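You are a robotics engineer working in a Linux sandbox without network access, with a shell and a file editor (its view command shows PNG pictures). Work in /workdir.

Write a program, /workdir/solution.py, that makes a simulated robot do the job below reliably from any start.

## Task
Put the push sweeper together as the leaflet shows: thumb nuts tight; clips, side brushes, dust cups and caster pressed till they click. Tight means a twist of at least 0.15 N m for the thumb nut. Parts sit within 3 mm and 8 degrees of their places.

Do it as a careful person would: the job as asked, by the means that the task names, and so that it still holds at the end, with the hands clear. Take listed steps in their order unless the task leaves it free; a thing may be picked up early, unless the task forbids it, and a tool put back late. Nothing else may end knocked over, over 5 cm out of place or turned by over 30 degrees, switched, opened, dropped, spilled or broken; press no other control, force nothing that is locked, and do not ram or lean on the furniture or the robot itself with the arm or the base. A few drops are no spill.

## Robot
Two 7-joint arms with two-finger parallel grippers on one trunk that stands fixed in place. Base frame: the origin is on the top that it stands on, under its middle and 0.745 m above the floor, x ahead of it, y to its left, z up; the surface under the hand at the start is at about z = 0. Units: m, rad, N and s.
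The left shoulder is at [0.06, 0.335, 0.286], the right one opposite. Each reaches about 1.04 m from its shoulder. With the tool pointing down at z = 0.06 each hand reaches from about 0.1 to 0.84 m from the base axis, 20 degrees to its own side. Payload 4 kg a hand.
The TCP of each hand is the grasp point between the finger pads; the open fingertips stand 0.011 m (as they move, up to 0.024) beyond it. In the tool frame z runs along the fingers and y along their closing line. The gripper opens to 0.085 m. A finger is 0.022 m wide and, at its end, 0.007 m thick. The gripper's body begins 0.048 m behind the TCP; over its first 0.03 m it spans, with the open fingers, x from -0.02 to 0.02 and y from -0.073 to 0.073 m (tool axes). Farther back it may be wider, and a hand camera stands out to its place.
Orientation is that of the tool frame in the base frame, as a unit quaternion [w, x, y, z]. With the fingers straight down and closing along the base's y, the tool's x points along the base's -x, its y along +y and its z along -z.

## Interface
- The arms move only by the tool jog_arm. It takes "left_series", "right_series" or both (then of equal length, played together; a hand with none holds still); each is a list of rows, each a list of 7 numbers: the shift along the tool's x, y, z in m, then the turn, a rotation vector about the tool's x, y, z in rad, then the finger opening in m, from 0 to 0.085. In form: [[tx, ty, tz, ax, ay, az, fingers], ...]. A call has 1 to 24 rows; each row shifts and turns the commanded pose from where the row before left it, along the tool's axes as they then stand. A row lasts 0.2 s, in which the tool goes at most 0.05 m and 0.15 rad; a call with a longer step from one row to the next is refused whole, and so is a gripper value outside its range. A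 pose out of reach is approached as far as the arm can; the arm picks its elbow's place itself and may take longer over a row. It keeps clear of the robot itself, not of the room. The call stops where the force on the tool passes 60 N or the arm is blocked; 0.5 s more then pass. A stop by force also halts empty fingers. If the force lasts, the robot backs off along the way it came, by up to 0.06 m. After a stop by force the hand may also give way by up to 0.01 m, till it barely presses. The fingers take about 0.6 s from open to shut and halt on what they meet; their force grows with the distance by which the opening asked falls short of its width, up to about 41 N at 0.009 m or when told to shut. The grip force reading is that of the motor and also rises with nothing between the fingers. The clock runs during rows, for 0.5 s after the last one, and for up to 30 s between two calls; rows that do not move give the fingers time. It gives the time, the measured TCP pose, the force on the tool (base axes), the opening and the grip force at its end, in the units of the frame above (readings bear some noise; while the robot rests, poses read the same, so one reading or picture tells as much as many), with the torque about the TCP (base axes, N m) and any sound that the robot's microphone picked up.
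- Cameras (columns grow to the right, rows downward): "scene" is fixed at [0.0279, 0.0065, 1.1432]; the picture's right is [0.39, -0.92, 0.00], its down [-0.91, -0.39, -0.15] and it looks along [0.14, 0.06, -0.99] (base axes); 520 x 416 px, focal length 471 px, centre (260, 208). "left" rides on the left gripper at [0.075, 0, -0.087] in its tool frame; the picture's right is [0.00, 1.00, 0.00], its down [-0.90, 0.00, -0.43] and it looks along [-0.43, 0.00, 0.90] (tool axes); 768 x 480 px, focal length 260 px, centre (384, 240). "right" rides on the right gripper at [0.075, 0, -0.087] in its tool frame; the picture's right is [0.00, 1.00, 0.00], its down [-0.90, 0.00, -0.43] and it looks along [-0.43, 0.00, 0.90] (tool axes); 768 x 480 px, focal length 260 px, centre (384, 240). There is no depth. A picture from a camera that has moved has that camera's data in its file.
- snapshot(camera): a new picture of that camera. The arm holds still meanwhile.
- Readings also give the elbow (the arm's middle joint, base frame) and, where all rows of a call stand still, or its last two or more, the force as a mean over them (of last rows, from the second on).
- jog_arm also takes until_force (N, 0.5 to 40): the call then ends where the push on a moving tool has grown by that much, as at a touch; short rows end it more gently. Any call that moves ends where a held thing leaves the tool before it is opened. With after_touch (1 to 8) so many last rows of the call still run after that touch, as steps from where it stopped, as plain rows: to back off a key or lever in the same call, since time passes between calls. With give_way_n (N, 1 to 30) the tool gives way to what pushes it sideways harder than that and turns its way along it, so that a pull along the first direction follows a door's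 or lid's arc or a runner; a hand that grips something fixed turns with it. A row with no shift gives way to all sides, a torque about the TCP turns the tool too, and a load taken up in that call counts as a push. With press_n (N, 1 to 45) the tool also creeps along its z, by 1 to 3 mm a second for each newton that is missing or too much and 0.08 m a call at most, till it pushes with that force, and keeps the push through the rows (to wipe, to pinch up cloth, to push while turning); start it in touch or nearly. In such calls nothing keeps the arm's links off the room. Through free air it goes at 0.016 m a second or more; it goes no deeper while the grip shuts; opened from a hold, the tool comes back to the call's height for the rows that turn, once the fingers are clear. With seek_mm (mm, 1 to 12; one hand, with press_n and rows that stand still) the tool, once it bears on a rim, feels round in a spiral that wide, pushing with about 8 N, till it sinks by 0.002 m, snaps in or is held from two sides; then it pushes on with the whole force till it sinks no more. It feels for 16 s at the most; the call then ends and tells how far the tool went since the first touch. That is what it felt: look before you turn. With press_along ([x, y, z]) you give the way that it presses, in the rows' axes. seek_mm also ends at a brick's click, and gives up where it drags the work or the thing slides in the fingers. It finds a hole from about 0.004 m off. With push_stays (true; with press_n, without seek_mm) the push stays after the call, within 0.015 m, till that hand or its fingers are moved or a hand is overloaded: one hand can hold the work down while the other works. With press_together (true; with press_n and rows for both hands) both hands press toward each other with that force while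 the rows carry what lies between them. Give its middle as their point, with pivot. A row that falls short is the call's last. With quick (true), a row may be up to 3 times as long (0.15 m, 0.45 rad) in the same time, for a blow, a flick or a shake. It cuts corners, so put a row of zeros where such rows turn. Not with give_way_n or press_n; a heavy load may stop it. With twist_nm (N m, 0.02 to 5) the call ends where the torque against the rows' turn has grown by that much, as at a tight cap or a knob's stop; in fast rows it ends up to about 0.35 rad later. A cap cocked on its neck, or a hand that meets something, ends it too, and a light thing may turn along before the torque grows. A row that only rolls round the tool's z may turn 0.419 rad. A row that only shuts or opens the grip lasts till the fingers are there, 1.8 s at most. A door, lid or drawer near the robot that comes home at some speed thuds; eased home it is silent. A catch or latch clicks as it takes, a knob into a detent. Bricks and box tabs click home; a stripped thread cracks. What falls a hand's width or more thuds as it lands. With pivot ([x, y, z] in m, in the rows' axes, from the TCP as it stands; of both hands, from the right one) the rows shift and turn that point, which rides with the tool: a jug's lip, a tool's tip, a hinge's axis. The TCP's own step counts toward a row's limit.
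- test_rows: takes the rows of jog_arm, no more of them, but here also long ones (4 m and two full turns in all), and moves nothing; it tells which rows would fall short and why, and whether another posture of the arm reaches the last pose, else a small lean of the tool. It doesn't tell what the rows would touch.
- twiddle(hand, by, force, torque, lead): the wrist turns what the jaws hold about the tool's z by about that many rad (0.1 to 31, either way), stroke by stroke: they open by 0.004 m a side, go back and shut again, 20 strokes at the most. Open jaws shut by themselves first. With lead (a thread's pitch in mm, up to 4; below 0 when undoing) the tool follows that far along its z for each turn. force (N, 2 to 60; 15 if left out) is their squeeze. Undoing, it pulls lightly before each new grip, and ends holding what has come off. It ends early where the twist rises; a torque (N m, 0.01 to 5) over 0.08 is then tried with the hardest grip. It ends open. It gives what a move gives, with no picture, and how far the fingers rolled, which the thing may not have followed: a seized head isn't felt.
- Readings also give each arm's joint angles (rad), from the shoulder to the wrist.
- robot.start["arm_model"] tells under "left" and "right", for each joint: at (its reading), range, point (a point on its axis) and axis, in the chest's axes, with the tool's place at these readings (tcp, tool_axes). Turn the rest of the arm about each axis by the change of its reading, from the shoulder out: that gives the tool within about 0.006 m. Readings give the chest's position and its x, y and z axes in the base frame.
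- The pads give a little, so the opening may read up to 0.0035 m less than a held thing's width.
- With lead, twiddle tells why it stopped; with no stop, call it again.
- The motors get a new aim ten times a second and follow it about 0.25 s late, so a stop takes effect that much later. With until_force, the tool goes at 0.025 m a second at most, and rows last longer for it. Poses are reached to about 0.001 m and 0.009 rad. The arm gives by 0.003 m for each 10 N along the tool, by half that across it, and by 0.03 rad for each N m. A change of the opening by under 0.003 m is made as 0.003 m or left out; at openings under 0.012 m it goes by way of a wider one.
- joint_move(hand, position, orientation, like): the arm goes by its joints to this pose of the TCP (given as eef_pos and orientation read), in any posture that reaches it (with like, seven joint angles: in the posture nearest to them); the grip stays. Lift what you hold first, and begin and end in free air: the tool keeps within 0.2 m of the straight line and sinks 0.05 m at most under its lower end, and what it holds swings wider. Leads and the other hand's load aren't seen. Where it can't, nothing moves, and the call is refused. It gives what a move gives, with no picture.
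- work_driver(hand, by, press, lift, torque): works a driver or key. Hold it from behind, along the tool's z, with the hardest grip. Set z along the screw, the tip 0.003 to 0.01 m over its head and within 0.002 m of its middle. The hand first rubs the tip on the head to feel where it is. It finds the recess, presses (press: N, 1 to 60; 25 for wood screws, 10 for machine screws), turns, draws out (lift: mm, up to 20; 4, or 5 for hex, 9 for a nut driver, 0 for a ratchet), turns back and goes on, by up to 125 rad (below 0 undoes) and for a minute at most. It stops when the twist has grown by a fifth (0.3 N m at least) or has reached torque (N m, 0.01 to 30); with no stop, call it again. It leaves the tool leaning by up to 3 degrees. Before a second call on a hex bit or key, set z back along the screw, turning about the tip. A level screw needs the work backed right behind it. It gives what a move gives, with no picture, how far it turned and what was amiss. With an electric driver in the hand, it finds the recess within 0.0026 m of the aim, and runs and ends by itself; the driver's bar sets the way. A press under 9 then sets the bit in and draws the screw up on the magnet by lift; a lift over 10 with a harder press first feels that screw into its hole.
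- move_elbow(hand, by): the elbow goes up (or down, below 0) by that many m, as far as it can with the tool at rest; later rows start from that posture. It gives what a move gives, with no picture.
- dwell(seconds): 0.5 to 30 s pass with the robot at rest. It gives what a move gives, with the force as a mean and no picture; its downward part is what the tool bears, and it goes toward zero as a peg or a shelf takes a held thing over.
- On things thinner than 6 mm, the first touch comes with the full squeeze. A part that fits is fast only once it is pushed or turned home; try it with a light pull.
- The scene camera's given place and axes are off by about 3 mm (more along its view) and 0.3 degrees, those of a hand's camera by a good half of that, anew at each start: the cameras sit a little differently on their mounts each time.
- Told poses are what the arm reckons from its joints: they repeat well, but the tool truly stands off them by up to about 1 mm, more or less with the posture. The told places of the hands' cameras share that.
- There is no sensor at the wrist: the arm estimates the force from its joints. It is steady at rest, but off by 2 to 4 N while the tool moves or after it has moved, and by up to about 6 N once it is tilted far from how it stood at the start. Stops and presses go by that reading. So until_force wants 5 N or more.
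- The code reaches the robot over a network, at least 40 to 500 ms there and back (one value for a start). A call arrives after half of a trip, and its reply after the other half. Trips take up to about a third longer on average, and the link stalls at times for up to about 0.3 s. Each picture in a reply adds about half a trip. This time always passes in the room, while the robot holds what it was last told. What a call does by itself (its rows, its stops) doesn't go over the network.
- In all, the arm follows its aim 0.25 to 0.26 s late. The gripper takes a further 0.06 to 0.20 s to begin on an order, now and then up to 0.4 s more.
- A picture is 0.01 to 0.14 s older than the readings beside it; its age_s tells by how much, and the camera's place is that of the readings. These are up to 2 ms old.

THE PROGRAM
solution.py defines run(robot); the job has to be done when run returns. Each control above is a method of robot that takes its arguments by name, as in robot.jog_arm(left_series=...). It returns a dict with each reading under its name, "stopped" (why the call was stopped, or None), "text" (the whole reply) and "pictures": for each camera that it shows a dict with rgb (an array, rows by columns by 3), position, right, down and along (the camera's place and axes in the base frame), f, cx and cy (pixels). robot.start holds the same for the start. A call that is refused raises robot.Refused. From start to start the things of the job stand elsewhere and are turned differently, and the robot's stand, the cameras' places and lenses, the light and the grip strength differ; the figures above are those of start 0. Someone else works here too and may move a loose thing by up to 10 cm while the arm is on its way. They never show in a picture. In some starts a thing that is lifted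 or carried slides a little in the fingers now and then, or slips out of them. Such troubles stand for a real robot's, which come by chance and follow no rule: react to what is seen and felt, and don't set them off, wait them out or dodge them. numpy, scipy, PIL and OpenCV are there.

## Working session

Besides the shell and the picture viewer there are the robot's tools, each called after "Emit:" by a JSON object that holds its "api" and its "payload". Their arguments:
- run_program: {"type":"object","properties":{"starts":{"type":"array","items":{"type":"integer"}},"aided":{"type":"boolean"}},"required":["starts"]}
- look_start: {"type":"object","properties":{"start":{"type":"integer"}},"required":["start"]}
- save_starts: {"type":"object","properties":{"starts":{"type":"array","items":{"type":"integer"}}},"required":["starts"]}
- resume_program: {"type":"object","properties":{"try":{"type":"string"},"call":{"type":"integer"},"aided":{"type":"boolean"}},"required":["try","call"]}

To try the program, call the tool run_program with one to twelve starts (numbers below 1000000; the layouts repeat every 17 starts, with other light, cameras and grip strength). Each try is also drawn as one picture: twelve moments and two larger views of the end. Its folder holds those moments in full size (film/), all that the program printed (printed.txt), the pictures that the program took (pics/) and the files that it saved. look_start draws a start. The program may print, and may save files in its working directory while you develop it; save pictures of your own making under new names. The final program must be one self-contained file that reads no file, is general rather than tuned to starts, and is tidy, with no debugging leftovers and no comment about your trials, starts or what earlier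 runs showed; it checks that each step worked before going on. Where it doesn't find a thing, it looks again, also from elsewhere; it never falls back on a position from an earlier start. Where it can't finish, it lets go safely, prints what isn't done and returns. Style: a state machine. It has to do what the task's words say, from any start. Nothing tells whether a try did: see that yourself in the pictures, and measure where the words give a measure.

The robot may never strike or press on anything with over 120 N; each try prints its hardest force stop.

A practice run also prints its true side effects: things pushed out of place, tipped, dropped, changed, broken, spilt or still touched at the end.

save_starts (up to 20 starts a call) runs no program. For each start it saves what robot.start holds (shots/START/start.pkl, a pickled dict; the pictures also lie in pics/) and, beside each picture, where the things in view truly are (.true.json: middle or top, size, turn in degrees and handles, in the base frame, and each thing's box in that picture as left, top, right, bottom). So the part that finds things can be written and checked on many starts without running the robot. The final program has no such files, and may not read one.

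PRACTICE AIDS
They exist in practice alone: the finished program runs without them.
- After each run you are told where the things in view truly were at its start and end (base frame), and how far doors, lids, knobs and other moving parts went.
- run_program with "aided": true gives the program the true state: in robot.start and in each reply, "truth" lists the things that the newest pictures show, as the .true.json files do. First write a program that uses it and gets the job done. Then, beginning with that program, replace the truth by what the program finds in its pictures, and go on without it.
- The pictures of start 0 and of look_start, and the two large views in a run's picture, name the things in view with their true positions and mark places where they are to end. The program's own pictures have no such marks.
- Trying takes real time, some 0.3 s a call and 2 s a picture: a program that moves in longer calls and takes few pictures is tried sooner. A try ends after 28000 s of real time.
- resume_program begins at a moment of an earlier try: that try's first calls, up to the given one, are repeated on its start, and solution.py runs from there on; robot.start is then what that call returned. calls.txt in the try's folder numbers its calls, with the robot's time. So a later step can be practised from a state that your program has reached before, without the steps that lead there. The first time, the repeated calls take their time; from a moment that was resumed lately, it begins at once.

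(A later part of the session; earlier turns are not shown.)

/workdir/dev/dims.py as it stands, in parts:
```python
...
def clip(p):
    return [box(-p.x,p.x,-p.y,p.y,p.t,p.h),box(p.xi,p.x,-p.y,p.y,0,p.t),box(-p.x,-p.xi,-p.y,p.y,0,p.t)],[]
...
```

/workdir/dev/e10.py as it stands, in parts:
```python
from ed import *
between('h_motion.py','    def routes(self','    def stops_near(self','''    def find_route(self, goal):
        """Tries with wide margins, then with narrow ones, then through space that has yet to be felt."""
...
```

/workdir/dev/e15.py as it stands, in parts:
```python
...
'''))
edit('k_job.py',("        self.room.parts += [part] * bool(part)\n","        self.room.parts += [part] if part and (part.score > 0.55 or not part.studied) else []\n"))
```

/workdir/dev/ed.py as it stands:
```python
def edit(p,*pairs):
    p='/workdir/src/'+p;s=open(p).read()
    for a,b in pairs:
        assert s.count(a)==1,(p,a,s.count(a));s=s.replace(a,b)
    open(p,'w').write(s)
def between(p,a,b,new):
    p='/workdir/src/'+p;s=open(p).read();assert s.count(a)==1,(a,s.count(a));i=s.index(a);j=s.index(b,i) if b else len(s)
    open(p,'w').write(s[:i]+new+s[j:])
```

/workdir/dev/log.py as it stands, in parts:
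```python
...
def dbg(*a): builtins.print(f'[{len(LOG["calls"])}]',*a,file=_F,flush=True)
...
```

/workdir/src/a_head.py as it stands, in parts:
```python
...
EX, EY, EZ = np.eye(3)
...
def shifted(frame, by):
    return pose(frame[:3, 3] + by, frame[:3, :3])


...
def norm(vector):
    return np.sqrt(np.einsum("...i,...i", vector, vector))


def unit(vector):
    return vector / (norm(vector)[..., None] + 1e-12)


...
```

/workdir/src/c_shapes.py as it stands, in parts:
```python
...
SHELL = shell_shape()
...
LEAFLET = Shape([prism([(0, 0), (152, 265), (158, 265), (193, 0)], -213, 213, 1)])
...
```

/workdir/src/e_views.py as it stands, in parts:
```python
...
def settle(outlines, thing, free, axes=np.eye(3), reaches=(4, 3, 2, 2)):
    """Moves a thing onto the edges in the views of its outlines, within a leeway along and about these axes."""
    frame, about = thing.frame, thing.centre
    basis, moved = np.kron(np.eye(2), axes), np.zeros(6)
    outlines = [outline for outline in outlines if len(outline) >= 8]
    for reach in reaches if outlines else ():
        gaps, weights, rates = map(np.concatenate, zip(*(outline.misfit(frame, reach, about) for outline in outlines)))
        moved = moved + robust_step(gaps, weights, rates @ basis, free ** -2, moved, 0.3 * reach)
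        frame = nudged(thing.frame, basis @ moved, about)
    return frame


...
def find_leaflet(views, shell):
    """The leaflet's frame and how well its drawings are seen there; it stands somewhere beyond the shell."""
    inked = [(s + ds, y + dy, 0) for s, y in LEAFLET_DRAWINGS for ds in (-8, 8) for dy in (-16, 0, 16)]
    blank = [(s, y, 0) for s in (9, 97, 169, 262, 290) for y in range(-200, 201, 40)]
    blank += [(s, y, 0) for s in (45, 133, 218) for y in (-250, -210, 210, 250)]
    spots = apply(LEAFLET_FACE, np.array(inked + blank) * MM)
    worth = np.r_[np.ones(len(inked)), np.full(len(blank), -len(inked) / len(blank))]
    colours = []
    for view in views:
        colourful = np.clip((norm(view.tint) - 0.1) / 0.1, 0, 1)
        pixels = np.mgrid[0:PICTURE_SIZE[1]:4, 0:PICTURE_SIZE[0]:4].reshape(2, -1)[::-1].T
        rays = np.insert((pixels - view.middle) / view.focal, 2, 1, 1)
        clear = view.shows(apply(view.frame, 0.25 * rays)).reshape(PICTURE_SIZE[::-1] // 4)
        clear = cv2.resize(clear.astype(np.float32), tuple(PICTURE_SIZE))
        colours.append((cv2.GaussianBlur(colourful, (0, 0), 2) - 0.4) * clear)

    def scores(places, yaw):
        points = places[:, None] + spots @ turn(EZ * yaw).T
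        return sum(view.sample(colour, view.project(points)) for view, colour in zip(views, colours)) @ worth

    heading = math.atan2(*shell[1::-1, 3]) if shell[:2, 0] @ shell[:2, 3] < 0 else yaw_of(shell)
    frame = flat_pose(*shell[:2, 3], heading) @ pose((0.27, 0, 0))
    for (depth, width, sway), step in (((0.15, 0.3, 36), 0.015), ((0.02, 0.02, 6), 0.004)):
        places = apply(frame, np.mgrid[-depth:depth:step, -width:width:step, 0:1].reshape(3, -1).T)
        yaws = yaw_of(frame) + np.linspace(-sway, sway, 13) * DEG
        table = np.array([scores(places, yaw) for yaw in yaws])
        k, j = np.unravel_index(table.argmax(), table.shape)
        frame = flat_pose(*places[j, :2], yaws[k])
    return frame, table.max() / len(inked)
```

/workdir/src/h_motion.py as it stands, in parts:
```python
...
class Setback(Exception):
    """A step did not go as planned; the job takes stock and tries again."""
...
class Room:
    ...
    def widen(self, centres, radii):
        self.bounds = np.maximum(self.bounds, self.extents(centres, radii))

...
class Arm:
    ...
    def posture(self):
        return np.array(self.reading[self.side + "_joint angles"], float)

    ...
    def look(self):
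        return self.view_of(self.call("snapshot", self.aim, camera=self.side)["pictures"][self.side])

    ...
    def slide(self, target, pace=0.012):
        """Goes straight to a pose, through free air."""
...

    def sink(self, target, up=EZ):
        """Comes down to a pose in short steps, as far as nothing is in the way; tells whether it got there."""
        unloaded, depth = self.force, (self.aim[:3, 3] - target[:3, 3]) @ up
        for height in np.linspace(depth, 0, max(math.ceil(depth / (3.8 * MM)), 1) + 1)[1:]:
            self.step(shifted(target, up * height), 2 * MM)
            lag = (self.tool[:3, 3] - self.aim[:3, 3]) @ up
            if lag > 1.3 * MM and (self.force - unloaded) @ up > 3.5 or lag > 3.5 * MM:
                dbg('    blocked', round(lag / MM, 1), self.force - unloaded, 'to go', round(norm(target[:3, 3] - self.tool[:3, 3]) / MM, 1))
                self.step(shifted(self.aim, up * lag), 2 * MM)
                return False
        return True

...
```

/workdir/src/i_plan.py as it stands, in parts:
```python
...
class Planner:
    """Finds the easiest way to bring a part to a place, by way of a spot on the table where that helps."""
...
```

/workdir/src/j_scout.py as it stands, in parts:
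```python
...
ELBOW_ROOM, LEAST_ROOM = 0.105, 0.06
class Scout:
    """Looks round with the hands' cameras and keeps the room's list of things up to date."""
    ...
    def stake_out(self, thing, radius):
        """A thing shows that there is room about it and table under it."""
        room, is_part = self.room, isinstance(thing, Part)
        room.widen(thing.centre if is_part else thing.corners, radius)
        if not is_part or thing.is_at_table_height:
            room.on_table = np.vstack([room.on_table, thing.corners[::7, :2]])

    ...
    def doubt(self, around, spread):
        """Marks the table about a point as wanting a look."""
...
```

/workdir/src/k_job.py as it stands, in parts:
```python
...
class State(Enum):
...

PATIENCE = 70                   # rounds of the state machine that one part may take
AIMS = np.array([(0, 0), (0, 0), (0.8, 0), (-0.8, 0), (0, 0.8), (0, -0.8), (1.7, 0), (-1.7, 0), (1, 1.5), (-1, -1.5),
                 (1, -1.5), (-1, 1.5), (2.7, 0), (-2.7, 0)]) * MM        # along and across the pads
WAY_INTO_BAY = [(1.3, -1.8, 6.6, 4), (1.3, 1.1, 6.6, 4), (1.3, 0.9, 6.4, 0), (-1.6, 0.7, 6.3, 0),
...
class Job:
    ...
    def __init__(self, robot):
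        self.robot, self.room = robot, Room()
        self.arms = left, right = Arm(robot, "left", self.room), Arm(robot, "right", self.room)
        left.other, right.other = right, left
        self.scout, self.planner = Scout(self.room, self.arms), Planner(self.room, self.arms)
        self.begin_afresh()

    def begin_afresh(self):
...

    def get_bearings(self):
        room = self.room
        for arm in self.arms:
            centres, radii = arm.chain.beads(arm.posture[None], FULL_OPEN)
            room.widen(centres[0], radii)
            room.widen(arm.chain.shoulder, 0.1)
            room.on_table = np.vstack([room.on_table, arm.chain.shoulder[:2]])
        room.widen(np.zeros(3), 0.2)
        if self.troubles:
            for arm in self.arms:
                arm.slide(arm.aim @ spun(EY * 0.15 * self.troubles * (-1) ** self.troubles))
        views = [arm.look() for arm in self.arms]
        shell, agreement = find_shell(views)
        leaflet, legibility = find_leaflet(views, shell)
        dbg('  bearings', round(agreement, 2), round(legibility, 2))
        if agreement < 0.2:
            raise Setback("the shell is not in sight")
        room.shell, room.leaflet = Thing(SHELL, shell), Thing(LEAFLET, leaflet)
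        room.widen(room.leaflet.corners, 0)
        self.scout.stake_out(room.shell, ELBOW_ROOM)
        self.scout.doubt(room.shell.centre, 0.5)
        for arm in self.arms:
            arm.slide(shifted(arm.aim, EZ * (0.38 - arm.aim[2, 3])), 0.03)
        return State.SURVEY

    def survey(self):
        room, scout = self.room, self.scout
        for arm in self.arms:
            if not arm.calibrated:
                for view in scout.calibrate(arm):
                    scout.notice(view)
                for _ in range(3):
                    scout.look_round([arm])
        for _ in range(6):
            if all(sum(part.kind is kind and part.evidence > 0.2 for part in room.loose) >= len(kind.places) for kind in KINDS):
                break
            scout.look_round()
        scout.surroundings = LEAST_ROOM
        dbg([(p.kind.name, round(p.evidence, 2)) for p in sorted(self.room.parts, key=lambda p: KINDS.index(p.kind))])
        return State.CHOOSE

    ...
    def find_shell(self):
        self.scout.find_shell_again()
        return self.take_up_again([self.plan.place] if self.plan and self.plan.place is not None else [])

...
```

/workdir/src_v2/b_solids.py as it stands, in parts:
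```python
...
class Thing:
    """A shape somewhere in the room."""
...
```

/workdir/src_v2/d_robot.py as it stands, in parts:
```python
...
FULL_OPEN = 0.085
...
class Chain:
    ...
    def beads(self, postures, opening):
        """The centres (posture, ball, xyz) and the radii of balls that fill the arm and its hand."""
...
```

```bash
cd /workdir; cat src/i_plan.py; cat dev/build.py dev/log.py
```

```text
# ---------------------------------------------------------------- choosing an arm and a grasp

CARRY_HEIGHT = 0.074
WIDE_PLAY, CLOSE_PLAY = 5 * MM, 2 * MM
SECOND_TRIP, TURNING_TRIP = 1.0, 5.0         # costs
STROKE = 120 * DEG              # the turn that a nut is given in one grip


def rise_of(thing):
    """How far a thing has to be lifted to pass over all the others."""
    return max(CARRY_HEIGHT - thing.corners[:, 2].min(), 0.03)


def backed_off(tools, rise):
    """The poses from which open fingers come down: straight above, but in the plane of their pads."""
    way = EZ - tools[..., :3, 1] * tools[..., 2:3, 1]
    result = tools.copy()
    result[..., :3, 3] += way * rise / np.maximum(way[..., 2:], 0.5)
    return result


def poise(tools, openings, weight):
    """The cost of the tool's lean, for rows of poses with one opening each; infinite where it meets the table."""
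    lean, slant = arc(-tools[..., 2, 2]), np.abs(tools[..., 2, 1])
    cost = np.where((lean < 72 * DEG) & (slant < 0.6), weight * lean ** 2 + 5 * slant ** 2, math.inf)
    for opening in np.unique(openings):
        beads, chosen = hand_beads(round(opening / MM)), np.isfinite(cost) & (openings == opening)[:, None]
        heights = (tools[chosen][:, 2, :3] @ beads[:, :3].T + tools[chosen][:, 2, 3:] - beads[:, 3]).min(1)
        cost[chosen] += np.where(heights > 0.7 * MM, np.maximum(1 - heights / (3 * MM), 0), math.inf)
    return cost


@lru_cache(maxsize=None)
def landings(kind):
    """The ways to set a part down: its frames when it is let go, those in which it then rests, and their costs."""
    ways = (EX,) if kind.spins is ROUND else (EX, -EX, EY, -EY)
    choices = [(rest, rest, TURNING_TRIP * trips) for rest, trips in zip(kind.rests, kind.trips)]
    choices += [(spun(way * angle * DEG) @ kind.rests[0], kind.rests[0], 1.5 * angle / max(kind.rights_itself, 30))
                for angle in range(10, kind.rights_itself + 1, 10) for way in ways]
    frames, rests, costs = zip(*((frame @ spin, rest @ spin, cost) for frame, rest, cost in choices for spin in kind.spins))
    frames = [shifted(frame, -EZ * apply(frame, kind.shape.corners)[:, 2].min()) for frame in frames]
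    return np.array(frames), np.array(rests), np.array(costs)


@dataclass(eq=False)
class Plan:
    """One trip of one part."""
    arm: Arm
    part: Part
    grasp: np.ndarray           # the tool in the part's frame
    width: float
    goal: np.ndarray            # the part's frame at the end, in the shell's frame if it goes to a place
    cost: float
    place: np.ndarray = None
    play: float = WIDE_PLAY     # between the part and each open finger, where it is taken


def cheapest(plans):
    return min((plan for plan in plans if plan and math.isfinite(plan.cost)), key=lambda plan: plan.cost, default=None)


class Planner:
    """Finds the easiest way to bring a part to a place, by way of a spot on the table where that helps."""

    def __init__(self, room, arms):
        self.room, self.arms = room, arms
        self.failures = []

    def shun(self, arm, tool):
        """Makes poses like this one dearer from now on."""
        self.failures.append((arm, tool))

    def costs(self, arm, tools, openings, rise, things, weight):
        """The cost of coming down to each pose; the rows of poses have one opening each."""
        cost = poise(tools, openings, weight)
        for tool in [tool for failed, tool in self.failures if failed is arm]:
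            near = norm(tools[..., :3, 3] - tool[:3, 3]) < 0.04
            cost += near * (0.3 + 1.5 * (np.sum(tools[..., :3, :3] * tool[:3, :3], (-2, -1)) > 2.6))
        for (height, share), opening in itertools.product(((0, 1), (0.012, 0), (rise, 1)), np.unique(openings)):
            usable = np.isfinite(cost) & (openings == opening)[:, None]
            strain = arm.strain(backed_off(tools[usable], height), opening, things)
            cost[usable] += strain if share else np.where(np.isfinite(strain), 0, math.inf)
        return cost

    def taking(self, arm, part, grasps, play, others):
        """The cost of each grasp (row) in each of its turns (column) on a part that lies so."""
        tools = part.frame @ part.kind.spins @ grasps.frames[:, None]
        return self.costs(arm, tools, grasps.widths + 2 * play, rise_of(part), others + [part], 1.5)

    def can_take(self, plan):
        """Whether the planned grasp is still free."""
        part, opening = plan.part, np.array([plan.width + 2 * plan.play])
        return math.isfinite(self.costs(plan.arm, (part.frame @ plan.grasp)[None, None], opening, rise_of(part),
                                        self.room.obstacles(part) + [part], 0)[0, 0])

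    def placing(self, arm, kind, grasps, place, others):
        """The same for a part in its place."""
        there = Thing(kind.shape, self.room.shell.frame @ place)
        tools = there.frame @ kind.spins @ grasps.frames[:, None]
        cost = self.costs(arm, tools, grasps.widths + 2 * CLOSE_PLAY, rise_of(there), others, 6)
        steps = range(-1, round(STROKE / math.tau * len(ROUND)) + 2) if kind.threaded else [0]
        return np.mean([np.roll(cost, step, 1) for step in steps], 0)

    def pressing(self, arm, part):
        """The pose in which shut fingers bear on the top of a part, or None."""
        grasps = from_above(0, part.shape.high[2] / MM)
        tools = (part.frame @ ROUND @ grasps.frames[:, None]).reshape(1, -1, 4, 4)
        cost = self.costs(arm, tools, np.zeros(1), 0.04, self.room.obstacles(), 10)[0]
        cost += 0.1 * (3 - np.sum(tools[0, :, :3, :3] * arm.tool[:3, :3], (1, 2)))
        return tools[0, cost.argmin()] if np.isfinite(cost).any() else None

    def best(self, parts, places, may_stage=True):
        """The next trip toward putting one of the parts into one of the places, or None."""
        kind = parts[0].kind
        placings = [(arm, place, self.placing(arm, kind, kind.grasps, place, self.room.obstacles()))
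                    for arm in self.arms for place in places]
        least = min(placing.min() for _, _, placing in placings)
        for play, grasps in itertools.product((WIDE_PLAY, CLOSE_PLAY), (kind.grasps, kind.pinches)):
            plan = cheapest(self.direct(part, placings, play, self.room.obstacles(part)) for part in parts if part.is_upright)
            if plan and (plan.cost < least + SECOND_TRIP + 0.8 or not may_stage):
                return plan
            staged = [self.staging(arm, part, grasps, play, placings) for part in parts for arm in self.arms
                      if part.is_upright or grasps is kind.pinches]
            plan = cheapest([plan] + staged)
            if plan:
                return plan
        return None

    def direct(self, part, placings, play, others):
        """The best trip from where a part stands straight to a place."""
        kind, plans = part.kind, []
        takings = {arm: self.taking(arm, part, kind.grasps, play, others) for arm in self.arms}
        for arm, place, placing in placings:
            costs = takings[arm].min(1) + placing.min(1)
            row = costs.argmin()
            first, last = kind.spins[takings[arm][row].argmin()], kind.spins[placing[row].argmin()]
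            plans.append(Plan(arm, part, first @ kind.grasps.frames[row], kind.grasps.widths[row],
                              place @ last @ inverse(first), costs[row], place, play))
        return cheapest(plans)

    def staging(self, arm, part, grasps, play, placings):
        """The best trip of this arm that leaves the part lying better than it does."""
        taking = self.taking(arm, part, grasps, play, self.room.obstacles(part))
        rows = np.flatnonzero(np.isfinite(taking.min(1)))
        holds = Grasps(part.kind.spins[taking.argmin(1)] @ grasps.frames, grasps.widths)[rows]
        plan = self.setting_down(arm, part, holds, taking.min(1)[rows], placings) if len(rows) else None
        return plan and replace(plan, play=play)

    def setting_down(self, arm, part, holds, so_far, placings=()):
        """The best of these holds, with a spot and a way to put the part on the table."""
        frames, rests, extra = landings(part.kind)
        others, spots = self.room.obstacles(part), self.free_spots(part)
        openings = holds.widths + 2 * WIDE_PLAY
        rough = so_far[:, None] + extra + poise(frames @ holds.frames[:, None], openings, 1.5)
        rows, columns = np.unravel_index(np.argsort(rough, None), rough.shape)
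        firsts = np.sort(np.unique(rows * 100 + np.round(extra[columns] * 10), return_index=True)[1])[:12]
        rows, columns = rows[firsts], columns[firsts]
        goals = spots @ frames[columns, None]
        costs = self.costs(arm, goals @ holds.frames[rows, None], openings[rows], CARRY_HEIGHT, others, 1.5)
        costs += (so_far[rows] + extra[columns] + SECOND_TRIP)[:, None]
        plans = []
        for spot in np.argsort(costs.min(0))[::2 if part.kind.spins is ROUND else 1][:24]:
            k = costs[:, spot].argmin()
            if not costs[k, spot] + 1 < min([plan.cost for plan in plans], default=math.inf):
                break
            staged = Part(part.shape, spots[spot] @ rests[columns[k]], part.kind)
            onward = self.outlook(staged, extra[columns[k]], placings, others) if placings else 0
            plans.append(Plan(arm, part, holds.frames[rows[k]], holds.widths[rows[k]], goals[k, spot], costs[k, spot] + onward))
        return cheapest(plans)

    def outlook(self, part, awkwardness, placings, others):
        """Roughly how hard it will be to get any farther with a part that lies so."""
        if part.is_upright:
            plan = self.direct(part, placings, WIDE_PLAY, others)
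            return min(plan.cost, 4) if plan else 4
        frames, _, extra = landings(part.kind)
        pinches, better = part.kind.pinches, extra < awkwardness
        putting = poise(frames[better] @ pinches.frames[:, None], pinches.widths + 2 * WIDE_PLAY, 1.5)
        putting = (putting + extra[better] % TURNING_TRIP).min(1)
        rows = np.isfinite(putting)
        return min([5] + [(self.taking(arm, part, pinches[rows], WIDE_PLAY, others).min(1) + putting[rows]).min() - 2
                          for arm in self.arms if rows.any()])

    def free_spots(self, part):
        """Frames, turned every way, on free spots of the table that both arms reach well."""
        room, cells, hull = self.room, table_grid(0.02)[0], ConvexHull(self.room.on_table).equations
        things = [t for t in room.clutter() + room.fixtures() if t is not part] + [a.chain.column() for a in self.arms]
        girth = min(part.shape.radius, 0.04 if part.shape.radius > 0.06 else 0.06)
        spine = np.linspace(-1, 1, 5)[:, None] * EY * (part.shape.radius - girth)

        def gaps_at(points):
            """The room left round the part's footprint; hardly any toward the edge of the known table."""
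            inland = -(points[:, :2] @ hull[:, :2].T + hull[:, 2]).max(1)
            gaps = np.min([thing.distance(points + EZ * 0.002, 0.2) for thing in things], 0) - girth
            return np.where(inland > 0.5 * girth, gaps, -1)

        cells = cells[gaps_at(cells) > -1]
        reaches = np.abs([norm((cells - arm.chain.shoulder)[:, :2]) - 0.43 for arm in self.arms])
        spots = []
        for yaw in np.arange(0, 180, 30) * DEG:
            gaps = np.min([gaps_at(cells + offset) for offset in np.unique(spine @ turn(EZ * yaw).T, axis=0)], 0)
            costs = reaches.max(0) + 0.5 * reaches.min(0) + 4 * np.maximum(0.045 - gaps, 0) + 100 * (gaps < 0.012)
            for _ in range(7):
                cell = cells[costs.argmin()]
                spots += [(costs.min(), flat_pose(*cell[:2], yaw + flip)) for flip in (0, math.pi)]
                costs[norm(cells - cell) < 0.09] = math.inf
        limit = max(100, min(cost for cost, _ in spots) + 0.05)
        return np.array([spot for cost, spot in spots if cost < limit])

    def onward(self, plan, places):
        """A new goal for the part in the fingers: one of the places if that can be, else the table."""
        arm, kind = plan.arm, plan.part.kind
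        hold, plans = Grasps(inverse(arm.load.frame)[None], np.array([plan.width])), []
        for place in places:
            costs = self.placing(arm, kind, hold, place, self.room.obstacles())[0]
            plans.append(replace(plan, goal=place @ kind.spins[costs.argmin()], cost=costs.min(), place=place))
        return cheapest(plans) or self.setting_down(arm, plan.part, hold, np.zeros(1))
import sys,glob,re
parts=sorted(glob.glob('/workdir/src/*.py'))
def source(extra=()):
    s=''.join(open(p).read() for p in parts)
    if not extra: s='\n'.join(l for l in s.split('\n') if not (l.strip().startswith('dbg(') or l.endswith('# dbg')));s=re.sub(r'\n{4,}','\n\n\n',s)
    return s+''.join('\n\n'+(open('/workdir/dev/'+e).read() if e.endswith('.py') else 'RESUME=(%r,%s)\n'%tuple(e.split(':'))+open('/workdir/dev/resume.py').read()) for e in extra)
if __name__=='__main__': open('/workdir/solution.py','w').write(source(sys.argv[1:]))
import pickle, time as _time, traceback
LOG={'views':[],'calls':[]}
np.set_printoptions(suppress=True,linewidth=200,precision=3)
import builtins
_F=open('log.txt','w');_SHOWN=[]
def dbg(*a): builtins.print(f'[{len(LOG["calls"])}]',*a,file=_F,flush=True)
def print(*a): dbg('!!',*a);_SHOWN.append(' '.join(map(str,a))[:70])
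_call=Arm.call
def _logged_call(self,control,aim=None,**a):
    try: r=_call(self,control,aim,**a)
    except Slip: LOG['calls'].append((control,a,{k:v for k,v in self.reading.items() if k not in('pictures','arm_model')}));raise
    LOG['calls'].append((control,a,{k:v for k,v in r.items() if k not in('pictures',)}))
    for l in r['text'].split('\n'):
        if l.startswith('heard'): dbg('   ',l)
    return r
Arm.call=_logged_call
_view_of=Arm.view_of
def _logged_view(self,picture):
    room=self.room
    LOG['views'].append(dict(n=len(LOG['calls']),side=self.side,mount=self.mount,reading={k:v for k,v in self.reading.items() if k not in('pictures','arm_model','text')},
        shell=room.shell and room.shell.frame,leaflet=room.leaflet and room.leaflet.frame,pos=picture['position'],open={k.name:len(v) for k,v in room.open_places.items()},bounds=room.bounds.copy(),on_table=room.on_table,stands=[(next(k.name for k in KINDS if k.stand is t.shape),t.frame) for t in room.stands],
        parts=[(p.kind.name,p.frame,p.fitted,p.score,p.seen_from,p.evidence,p.eyes,p.studied,p.askew) for p in room.parts],load=self.load and (self.load.kind.name,self.load.frame)))
    v=_view_of(self,picture); v.n=len(LOG['calls']); return v
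Arm.view_of=_logged_view
_run=run
def run(robot):
    LOG['start']={k:v for k,v in robot.start.items() if k!='pictures'}
    try: _run(robot)
    except Exception: dbg(traceback.format_exc());builtins.print(traceback.format_exc()[-500:])
    pickle.dump(LOG,open('log.pkl','wb')); builtins.print(len(_SHOWN),'msgs:',' | '.join(list(dict.fromkeys(_SHOWN))[-4:]),'cpu',round(_time.process_time()))
```

```bash
cd /workdir/dev; python - <<'E'
from ed import *
between('k_job.py','    def get_bearings(self):','    def survey(self):','''    def get_bearings(self):
        """Finds the shell and the leaflet. While the shell shows poorly, the hands look again from farther back."""
        room = self.room
        for arm in self.arms:
            centres, radii = arm.chain.beads(arm.posture[None], FULL_OPEN)
            room.widen(centres[0], radii)
            room.widen(arm.chain.shoulder, 0.1)
            room.on_table = np.vstack([room.on_table, arm.chain.shoulder[:2]])
            if self.troubles:
                back = (arm.chain.shoulder - arm.aim[:3, 3]) * (1, 1, 0)
                arm.slide(shifted(arm.aim, unit(back) * np.clip(norm(back) - 0.33, 0, 0.1)), 0.03)
                arm.rise_to(LOOKOUT_HEIGHT)
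        room.widen(np.zeros(3), 0.2)
        self.first_views = views = self.first_views[:2] + [arm.look() for arm in self.arms]
        shell, agreement = find_shell(views)
        dbg('  bearings', round(agreement, 2), shell[:2, 3])
        if agreement < max(0.5 - 0.1 * self.troubles, 0.2):
            raise Setback("the shell is not in sight")
        room.shell, room.leaflet = Thing(SHELL, shell), Thing(LEAFLET, find_leaflet(views, shell))
        room.widen(room.leaflet.corners, 0)
        self.scout.stake_out(room.shell, ELBOW_ROOM)
        self.scout.doubt(room.shell.centre, 0.5)
        for arm in self.arms:
            arm.rise_to(LOOKOUT_HEIGHT)
        return State.SURVEY

''')
edit('k_job.py',("        self.scout, self.planner = Scout(self.room, self.arms), Planner(self.room, self.arms)\n","        self.scout, self.planner = Scout(self.room, self.arms), Planner(self.room, self.arms)\n        self.first_views = []\n"),
("PATIENCE = 70                   # rounds of the state machine that one part may take\n","PATIENCE = 70                   # rounds of the state machine that one part may take\nLOOKOUT_HEIGHT = 0.38\n"))
edit('h_motion.py',("    def sink(self, target, up=EZ):","    def rise_to(self, height):\n        self.slide(shifted(self.aim, EZ * (height - self.aim[2, 3])), 0.03)\n\n    def sink(self, target, up=EZ):"))
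edit('e_views.py',("\"\"\"The leaflet's frame and how well its drawings are seen there; it stands somewhere beyond the shell.\"\"\"","\"\"\"The frame in which the leaflet's drawings show best; it stands somewhere beyond the shell.\"\"\""),("    return frame, table.max() / len(inked)","    return frame"))
E
cat ed.py; sed -n '/def get_bearings/,/def choose/p' ../src/k_job.py | tail -25; cat ../src/b_solids.py ../src/c_shapes.py
```

```text
def edit(p,*pairs):
    p='/workdir/src/'+p;s=open(p).read()
    for a,b in pairs:
        assert s.count(a)==1,(p,a,s.count(a));s=s.replace(a,b)
    open(p,'w').write(s)
def between(p,a,b,new):
    p='/workdir/src/'+p;s=open(p).read();assert s.count(a)==1,(a,s.count(a));i=s.index(a);j=s.index(b,i) if b else len(s)
    open(p,'w').write(s[:i]+new+s[j:])
        room.shell, room.leaflet = Thing(SHELL, shell), Thing(LEAFLET, find_leaflet(views, shell))
        room.widen(room.leaflet.corners, 0)
        self.scout.stake_out(room.shell, ELBOW_ROOM)
        self.scout.doubt(room.shell.centre, 0.5)
        for arm in self.arms:
            arm.rise_to(LOOKOUT_HEIGHT)
        return State.SURVEY

    def survey(self):
        room, scout = self.room, self.scout
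        for arm in self.arms:
            if not arm.calibrated:
                for view in scout.calibrate(arm):
                    scout.notice(view)
                for _ in range(3):
                    scout.look_round([arm])
        for _ in range(6):
            if all(sum(part.kind is kind and part.evidence > 0.2 for part in room.loose) >= len(kind.places) for kind in KINDS):
                break
            scout.look_round()
        scout.surroundings = LEAST_ROOM
        dbg([(p.kind.name, round(p.evidence, 2)) for p in sorted(self.room.parts, key=lambda p: KINDS.index(p.kind))])
        return State.CHOOSE

    def choose(self):


# ---------------------------------------------------------------- shapes (given in mm)

class Solid:
    """A convex body between two outlines that have the same number of corners."""

    def __init__(self, foot, top):
        self.corners = np.vstack([foot, top]) * MM
        self.sides = len(foot)
        foot, top = self.corners[:self.sides], self.corners[self.sides:]
        along = np.roll(foot, -1, 0) - foot
        cap = unit(np.cross(along[0], along[1]))
        normals = np.vstack([unit(np.cross(along, top - foot)), cap, cap])
        anchors = np.vstack([foot, foot[0], top[0]])
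        outward = np.sign(np.sum(normals * (anchors - self.corners.mean(0)), 1))
        self.normals = normals * outward[:, None]
        self.offsets = np.sum(self.normals * anchors, 1)

    def turned(self, vector):
        corners = self.corners @ turn(vector).T / MM
        return Solid(corners[:self.sides], corners[self.sides:])

    def edges(self):
        """Rows of: corner, corner, normal on one side, normal on the other side."""
        n, c, f = self.sides, self.corners, self.normals
        for i in range(n):
            j = (i + 1) % n
            yield c[i], c[j], f[i], f[n]
            yield c[n + i], c[n + j], f[i], f[n + 1]
            yield c[i], c[n + i], f[i], f[(i - 1) % n]


def prism(outline, low, high, axis=2, top=None):
    """An outline drawn out along an axis."""
    def lifted(shape, level):
        return np.insert(np.asarray(shape, float), axis, level, 1)
    return Solid(lifted(outline, low), lifted(outline if top is None else top, high))


def rectangle(x0, x1, y0, y1):
    return [(x0, y0), (x1, y0), (x1, y1), (x0, y1)]


def circle(radius, x=0.0, y=0.0, sides=24):
    angles = (np.arange(sides) + 0.5) * math.tau / sides
    return np.c_[x + radius * np.cos(angles), y + radius * np.sin(angles)]


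def rounded(half_x, half_y, radius, steps):
    """A rectangle whose corners are rounded in so many steps."""
    points = []
    for k, (sx, sy) in enumerate([(1, 1), (-1, 1), (-1, -1), (1, -1)]):
        for angle in (k + np.linspace(0, 1, steps + 1)) * math.pi / 2:
            points.append((sx * (half_x - radius) + radius * math.cos(angle),
                           sy * (half_y - radius) + radius * math.sin(angle)))
    return np.array(points)


def box(x0, x1, y0, y1, z0, z1):
    return prism(rectangle(x0, x1, y0, y1), z0, z1)


def rod(radius, low, high, x=0.0, y=0.0, axis=2, top=None, sides=24):
    return prism(circle(radius, x, y, sides), low, high, axis,
                 None if top is None else circle(top, x, y, sides))


def mark(outline, level, axis=2, facing=1):
    """The edges of a hole or of a print on a flat face."""
    corners = np.insert(np.asarray(outline, float), axis, level, 1) * MM
    normal = np.eye(3)[axis] * facing
    return [(a, b, normal, normal) for a, b in zip(corners, np.roll(corners, -1, 0))]


class Shape:
    """Solids and marks; with a spacing, points are strung along the edges that a picture may show."""

    def __init__(self, solids, marks=(), spacing=None, centre=None):
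        self.solids = solids
        self.corners = np.vstack([s.corners for s in solids])
        self.low, self.high = self.corners.min(0), self.corners.max(0)
        self.centre = (self.low + self.high) / 2 if centre is None else np.multiply(centre, MM)
        self.radius = norm(self.corners - self.centre).max()
        self.normals = np.vstack([s.normals for s in solids]).astype(np.float32)
        self.offsets = np.concatenate([s.offsets for s in solids]).astype(np.float32)
        self.first_face = np.cumsum([0] + [len(s.offsets) for s in solids[:-1]])
        if spacing:
            self.string_points(marks, spacing * MM)

    def string_points(self, marks, spacing):
        lines = np.array([e for s in self.solids for e in s.edges()] + [e for m in marks for e in m])
        counts = np.maximum(1, np.round(norm(lines[:, 1] - lines[:, 0]) / spacing)).astype(int)
        share = np.concatenate([(np.arange(n) + 0.5) / n for n in counts])[:, None]
        a, b, one, other = np.moveaxis(np.repeat(lines, counts, 0), 1, 0)
        points = a + (b - a) * share
        facing = np.sum(one * other, 1)
        beyond = [self.distance(points + 0.15 * MM * way) < 0
                  for way in (one - other, other - one, one + other)]
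        is_mark = facing > 0.9999
        keep = is_mark | np.where(facing > 0.9, ~beyond[2], np.sum(beyond, 0) % 2 == 0)
        self.points, self.tangents = points[keep], unit(b - a)[keep]
        self.lengths = (norm(b - a) / np.repeat(counts, counts))[keep]
        self.one, self.other = one[keep], other[keep]
        self.sharp = (is_mark | (facing < 0.9))[keep]

    def distance(self, points, within=0.03):
        """At least how far the points are from the shape; below zero inside it."""
        result = np.maximum(self.low - points, points - self.high).max(1)
        near = np.flatnonzero(result < within)
        if len(near):
            beyond = points[near].astype(np.float32) @ self.normals.T - self.offsets
            result[near] = np.maximum(result[near], np.maximum.reduceat(beyond, self.first_face, 1).min(1))
        return result

    def hides(self, eye, points, grow=-0.05 * MM):
        """Which of the points lie behind the shape, seen from the eye (all in its own frame)."""
        rays = points - eye
        lengths = norm(rays)
        nearest = np.clip(rays @ (self.centre - eye) / lengths ** 2, 0, 1)
        near = np.flatnonzero(norm(eye + rays * nearest[:, None] - self.centre) < self.radius + 2 * abs(grow))
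        gap = (self.offsets + grow - self.normals @ eye).astype(np.float32)
        result = np.zeros(len(points), bool)
        for chunk in np.array_split(near, 1 + len(near) * len(gap) // 500000) if len(near) else ():
            rate = rays[chunk].astype(np.float32) @ self.normals.T
            rate[np.abs(rate) < 1e-9] = 1e-9
            meet = gap / rate
            enters = np.maximum.reduceat(np.where(rate < 0, meet, 0), self.first_face, 1)
            leaves = np.minimum.reduceat(np.where(rate > 0, meet, 2), self.first_face, 1)
            result[chunk] = ((enters < leaves) & (enters < 1 - 0.3 * MM / lengths[chunk, None])).any(1)
        return result

    def in_sight(self, eye):
        """The numbers of the edge points that the eye (in the shape's frame) can see."""
        to_eye = eye - self.points
        one, other = np.sum(to_eye * self.one, 1) > 0, np.sum(to_eye * self.other, 1) > 0
        chosen = np.flatnonzero((one != other) | (self.sharp & one))
        return chosen[~self.hides(eye, self.points[chosen])]


@dataclass(eq=False)
class Thing:
    """A shape somewhere in the room."""
    shape: Shape
    frame: np.ndarray

    @property
    def centre(self):
        return apply(self.frame, self.shape.centre)

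    @property
    def corners(self):
        return apply(self.frame, self.shape.corners)

    def at(self, frame):
        return replace(self, frame=frame)

    def distance(self, points, within=0.03):
        return self.shape.distance(apply(inverse(self.frame), points), within)

    def hides(self, eye, points, grow):
        back = inverse(self.frame)
        return self.shape.hides(apply(back, eye), apply(back, points), grow)


# ---------------------------------------------------------------- the sweeper's parts
# The shell's frame lies on the table under its middle, with x toward the gears.

def shell_shape():
    outer, inner = rounded(95, 137, 30, 3), rounded(92.3, 134.3, 27.3, 3)
    solids = [prism(inner, 0, 4.2), rod(8, 4.2, 30, -69), rod(4, 30, 39, -69)]
    solids += [prism([outer[i - 1], outer[i], inner[i], inner[i - 1]], 0, 20) for i in range(len(outer))]
    for s in (1, -1):
        for x, y in ((6, 90), (28.4, 76), (61.1, 86.5)):
            solids += [rod(6.2, 4.2, 11, x, s * y), rod(3, 11, 27, x, s * y)]
        solids += [rod(7, 4.2, 31.5, 61.1, s * 27), rod(3, 31.5, 45.7, 61.1, s * 27),
                   box(49.1, 73.1, s * 110.5, s * 115.5, 4.2, 31.5)]
        for y0, y1 in ((65, 104), (120.5, 128)):
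            solids.append(box(-22.45, -15.55, s * y0, s * y1, 4.2, 28.1))
            for k in (1, -1):
                cheek = [(9, 4.2), (9, 37.2), (5.75, 37.2), (3.45, 34.1), (3.45, 4.2)]
                solids.append(prism([(k * x - 19, z) for x, z in cheek], s * y0, s * y1, 1))
        solids += [box(-22.45, -15.55, s * y, s * (y + 2), 28.1, 34.2) for y in (75, 94)]
        solids += [box(7.1, 24.4, s * 46.55, s * 50.35, 4.2, 20)]
        solids += [box(x, x + 2.8, s * 39.1, s * 46.55, 4.2, 20) for x in (7.1, 21.6)]
        solids += [box(-84.8, -51.1, s * y, s * (y + 2.8), 4.2, 14) for y in (17.5, 108.6)]
        solids += [box(x, x + 2.15, s * 20, s * 100, 4.2, top) for x, top in ((-48.15, 9), (-91.8, 12))]
    return Shape(solids, [mark(rectangle(29, 45, -30, 30), 4.4)], 2.5)


def gear_shape(teeth, radius, shaft=None):
    tooth = prism([(radius - 0.5, -1), (radius + 3.8, -0.4), (radius + 3.8, 0.4), (radius - 0.5, 1)], 0, 8)
    solids = [rod(radius, 0, 8), rod(7, 8, 20)] + [tooth.turned(EZ * k * math.tau / teeth) for k in range(teeth)]
    if shaft:
        return Shape(solids + [rod(5, 20, shaft)], [], 1.5)
    return Shape(solids, [mark(circle(3.35), 20), mark(circle(3.35), 0, facing=-1)], 1.5)


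def comb_shape():
    teeth = [box(-2, 2, y - 1.4, y + 1.4, 28, 37) for y in range(-42, 43, 6)]
    return Shape([box(-5, 5, -46, 46, 0, 28)] + teeth, [], 2)


def roller_shape():
    return Shape([rod(22.1, -60.6, 60.6, axis=1)] + [rod(2.9, 60.6 * s, 74.5 * s, axis=1) for s in (1, -1)], [], 2)


def wheel_shape():
    solids = [rod(26, -4.8, 4.8, axis=1, sides=32)]
    for s in (1, -1):
        solids += [rod(26, 4.8 * s, 7.05 * s, axis=1, top=24, sides=32), rod(2.7, 7.05 * s, 14.2 * s, axis=1)]
    return Shape(solids, [], 1.5)


def clip_shape():
    legs = [box(x, x + 3.6, -17, 17, 0, 8.4) for x in (-13.3, 9.7)]
    return Shape([box(-13.3, 13.3, -17, 17, 8.4, 16)] + legs, [], 1.5)


def cover_shape():
    holes = [mark(circle(radius, 0, s * y), level, facing=facing) for s in (1, -1)
             for radius, y in ((3.7, 27), (5.9, 86.5)) for level, facing in ((3, 1), (-3, -1))]
    return Shape([prism(rounded(23, 117, 8, 4), -3, 3)], 3 * holes, 2)


def nut_shape():
    return Shape([rod(12.6, 4, 16), rod(8, 0, 4)], [mark(circle(3.4), 16), mark(circle(3.4), 0, facing=-1)], 1.5)


def brush_shape():
    bristles = prism(rectangle(-2.2, 2.2, 5, 7), 12.9, 45.7, 0, rectangle(-6.1, 6.1, 14.4, 16.4))
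    return Shape([rod(13.9, 0, 15)] + [bristles.turned(EZ * k * math.tau / 3) for k in range(3)],
                 [mark(circle(5.3), 0, facing=-1)], 1.5, centre=(0, 0, 8))


def caster_shape():
    ball = [(7.3 * math.cos(angle), 18.9 + 7.3 * math.sin(angle)) for angle in (0.207, 0.57, 0.94, 1.3)]
    solids = [rod(radius, low, high, top=top) for (radius, low), (top, high) in zip(ball, ball[1:])]
    return Shape([rod(11.55, 0, 18.5), rod(11.55, 18.5, 20.4, top=9.5)] + solids, 2 * [mark(circle(4.5), 0, facing=-1)], 1.5)


def cup_shape():
    arrow = [(-10.8, -3.65), (-1.3, -3.65), (-1.3, -10.7), (10.7, 0), (-1.3, 10.7), (-1.3, 3.65), (-10.8, 3.65)]
    mouth = mark(rectangle(-40.8, 40.8, 7.5, 31.5), 20, 0)
    return Shape([box(-20, 20, -43.4, 43.4, 0, 34)], 2 * [mark(arrow, 34)] + [mouth], 2)


def cradle_shape(length, inner, outer):
    return Shape([box(-23, 23, -length, length, 0, 6)] + [box(-11, 11, s * inner, s * outer, 6, 38) for s in (1, -1)])


SHELL = shell_shape()
SHELL_BULK = Shape([prism(rounded(95, 137, 30, 3), 0, 20), box(-90, 85, -128, 128, 20, 58)])

# The leaflet's frame lies on the table under its lower edge, with x pointing away behind it.
LEAFLET_FACE = spun(-60 * DEG * EY)
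LEAFLET = Shape([prism([(0, 0), (152, 265), (158, 265), (193, 0)], -213, 213, 1)])
LEAFLET_SHEET = Shape([box(6, 304, -210, 210, -1, 0)], [], 6)
LEAFLET_DRAWINGS = ([(218, y) for y in range(-160, 161, 80)] + [(133, y) for y in (-160, 0, 80, 160)]
                    + [(45, 160), (50, 40), (50, -120)])
```

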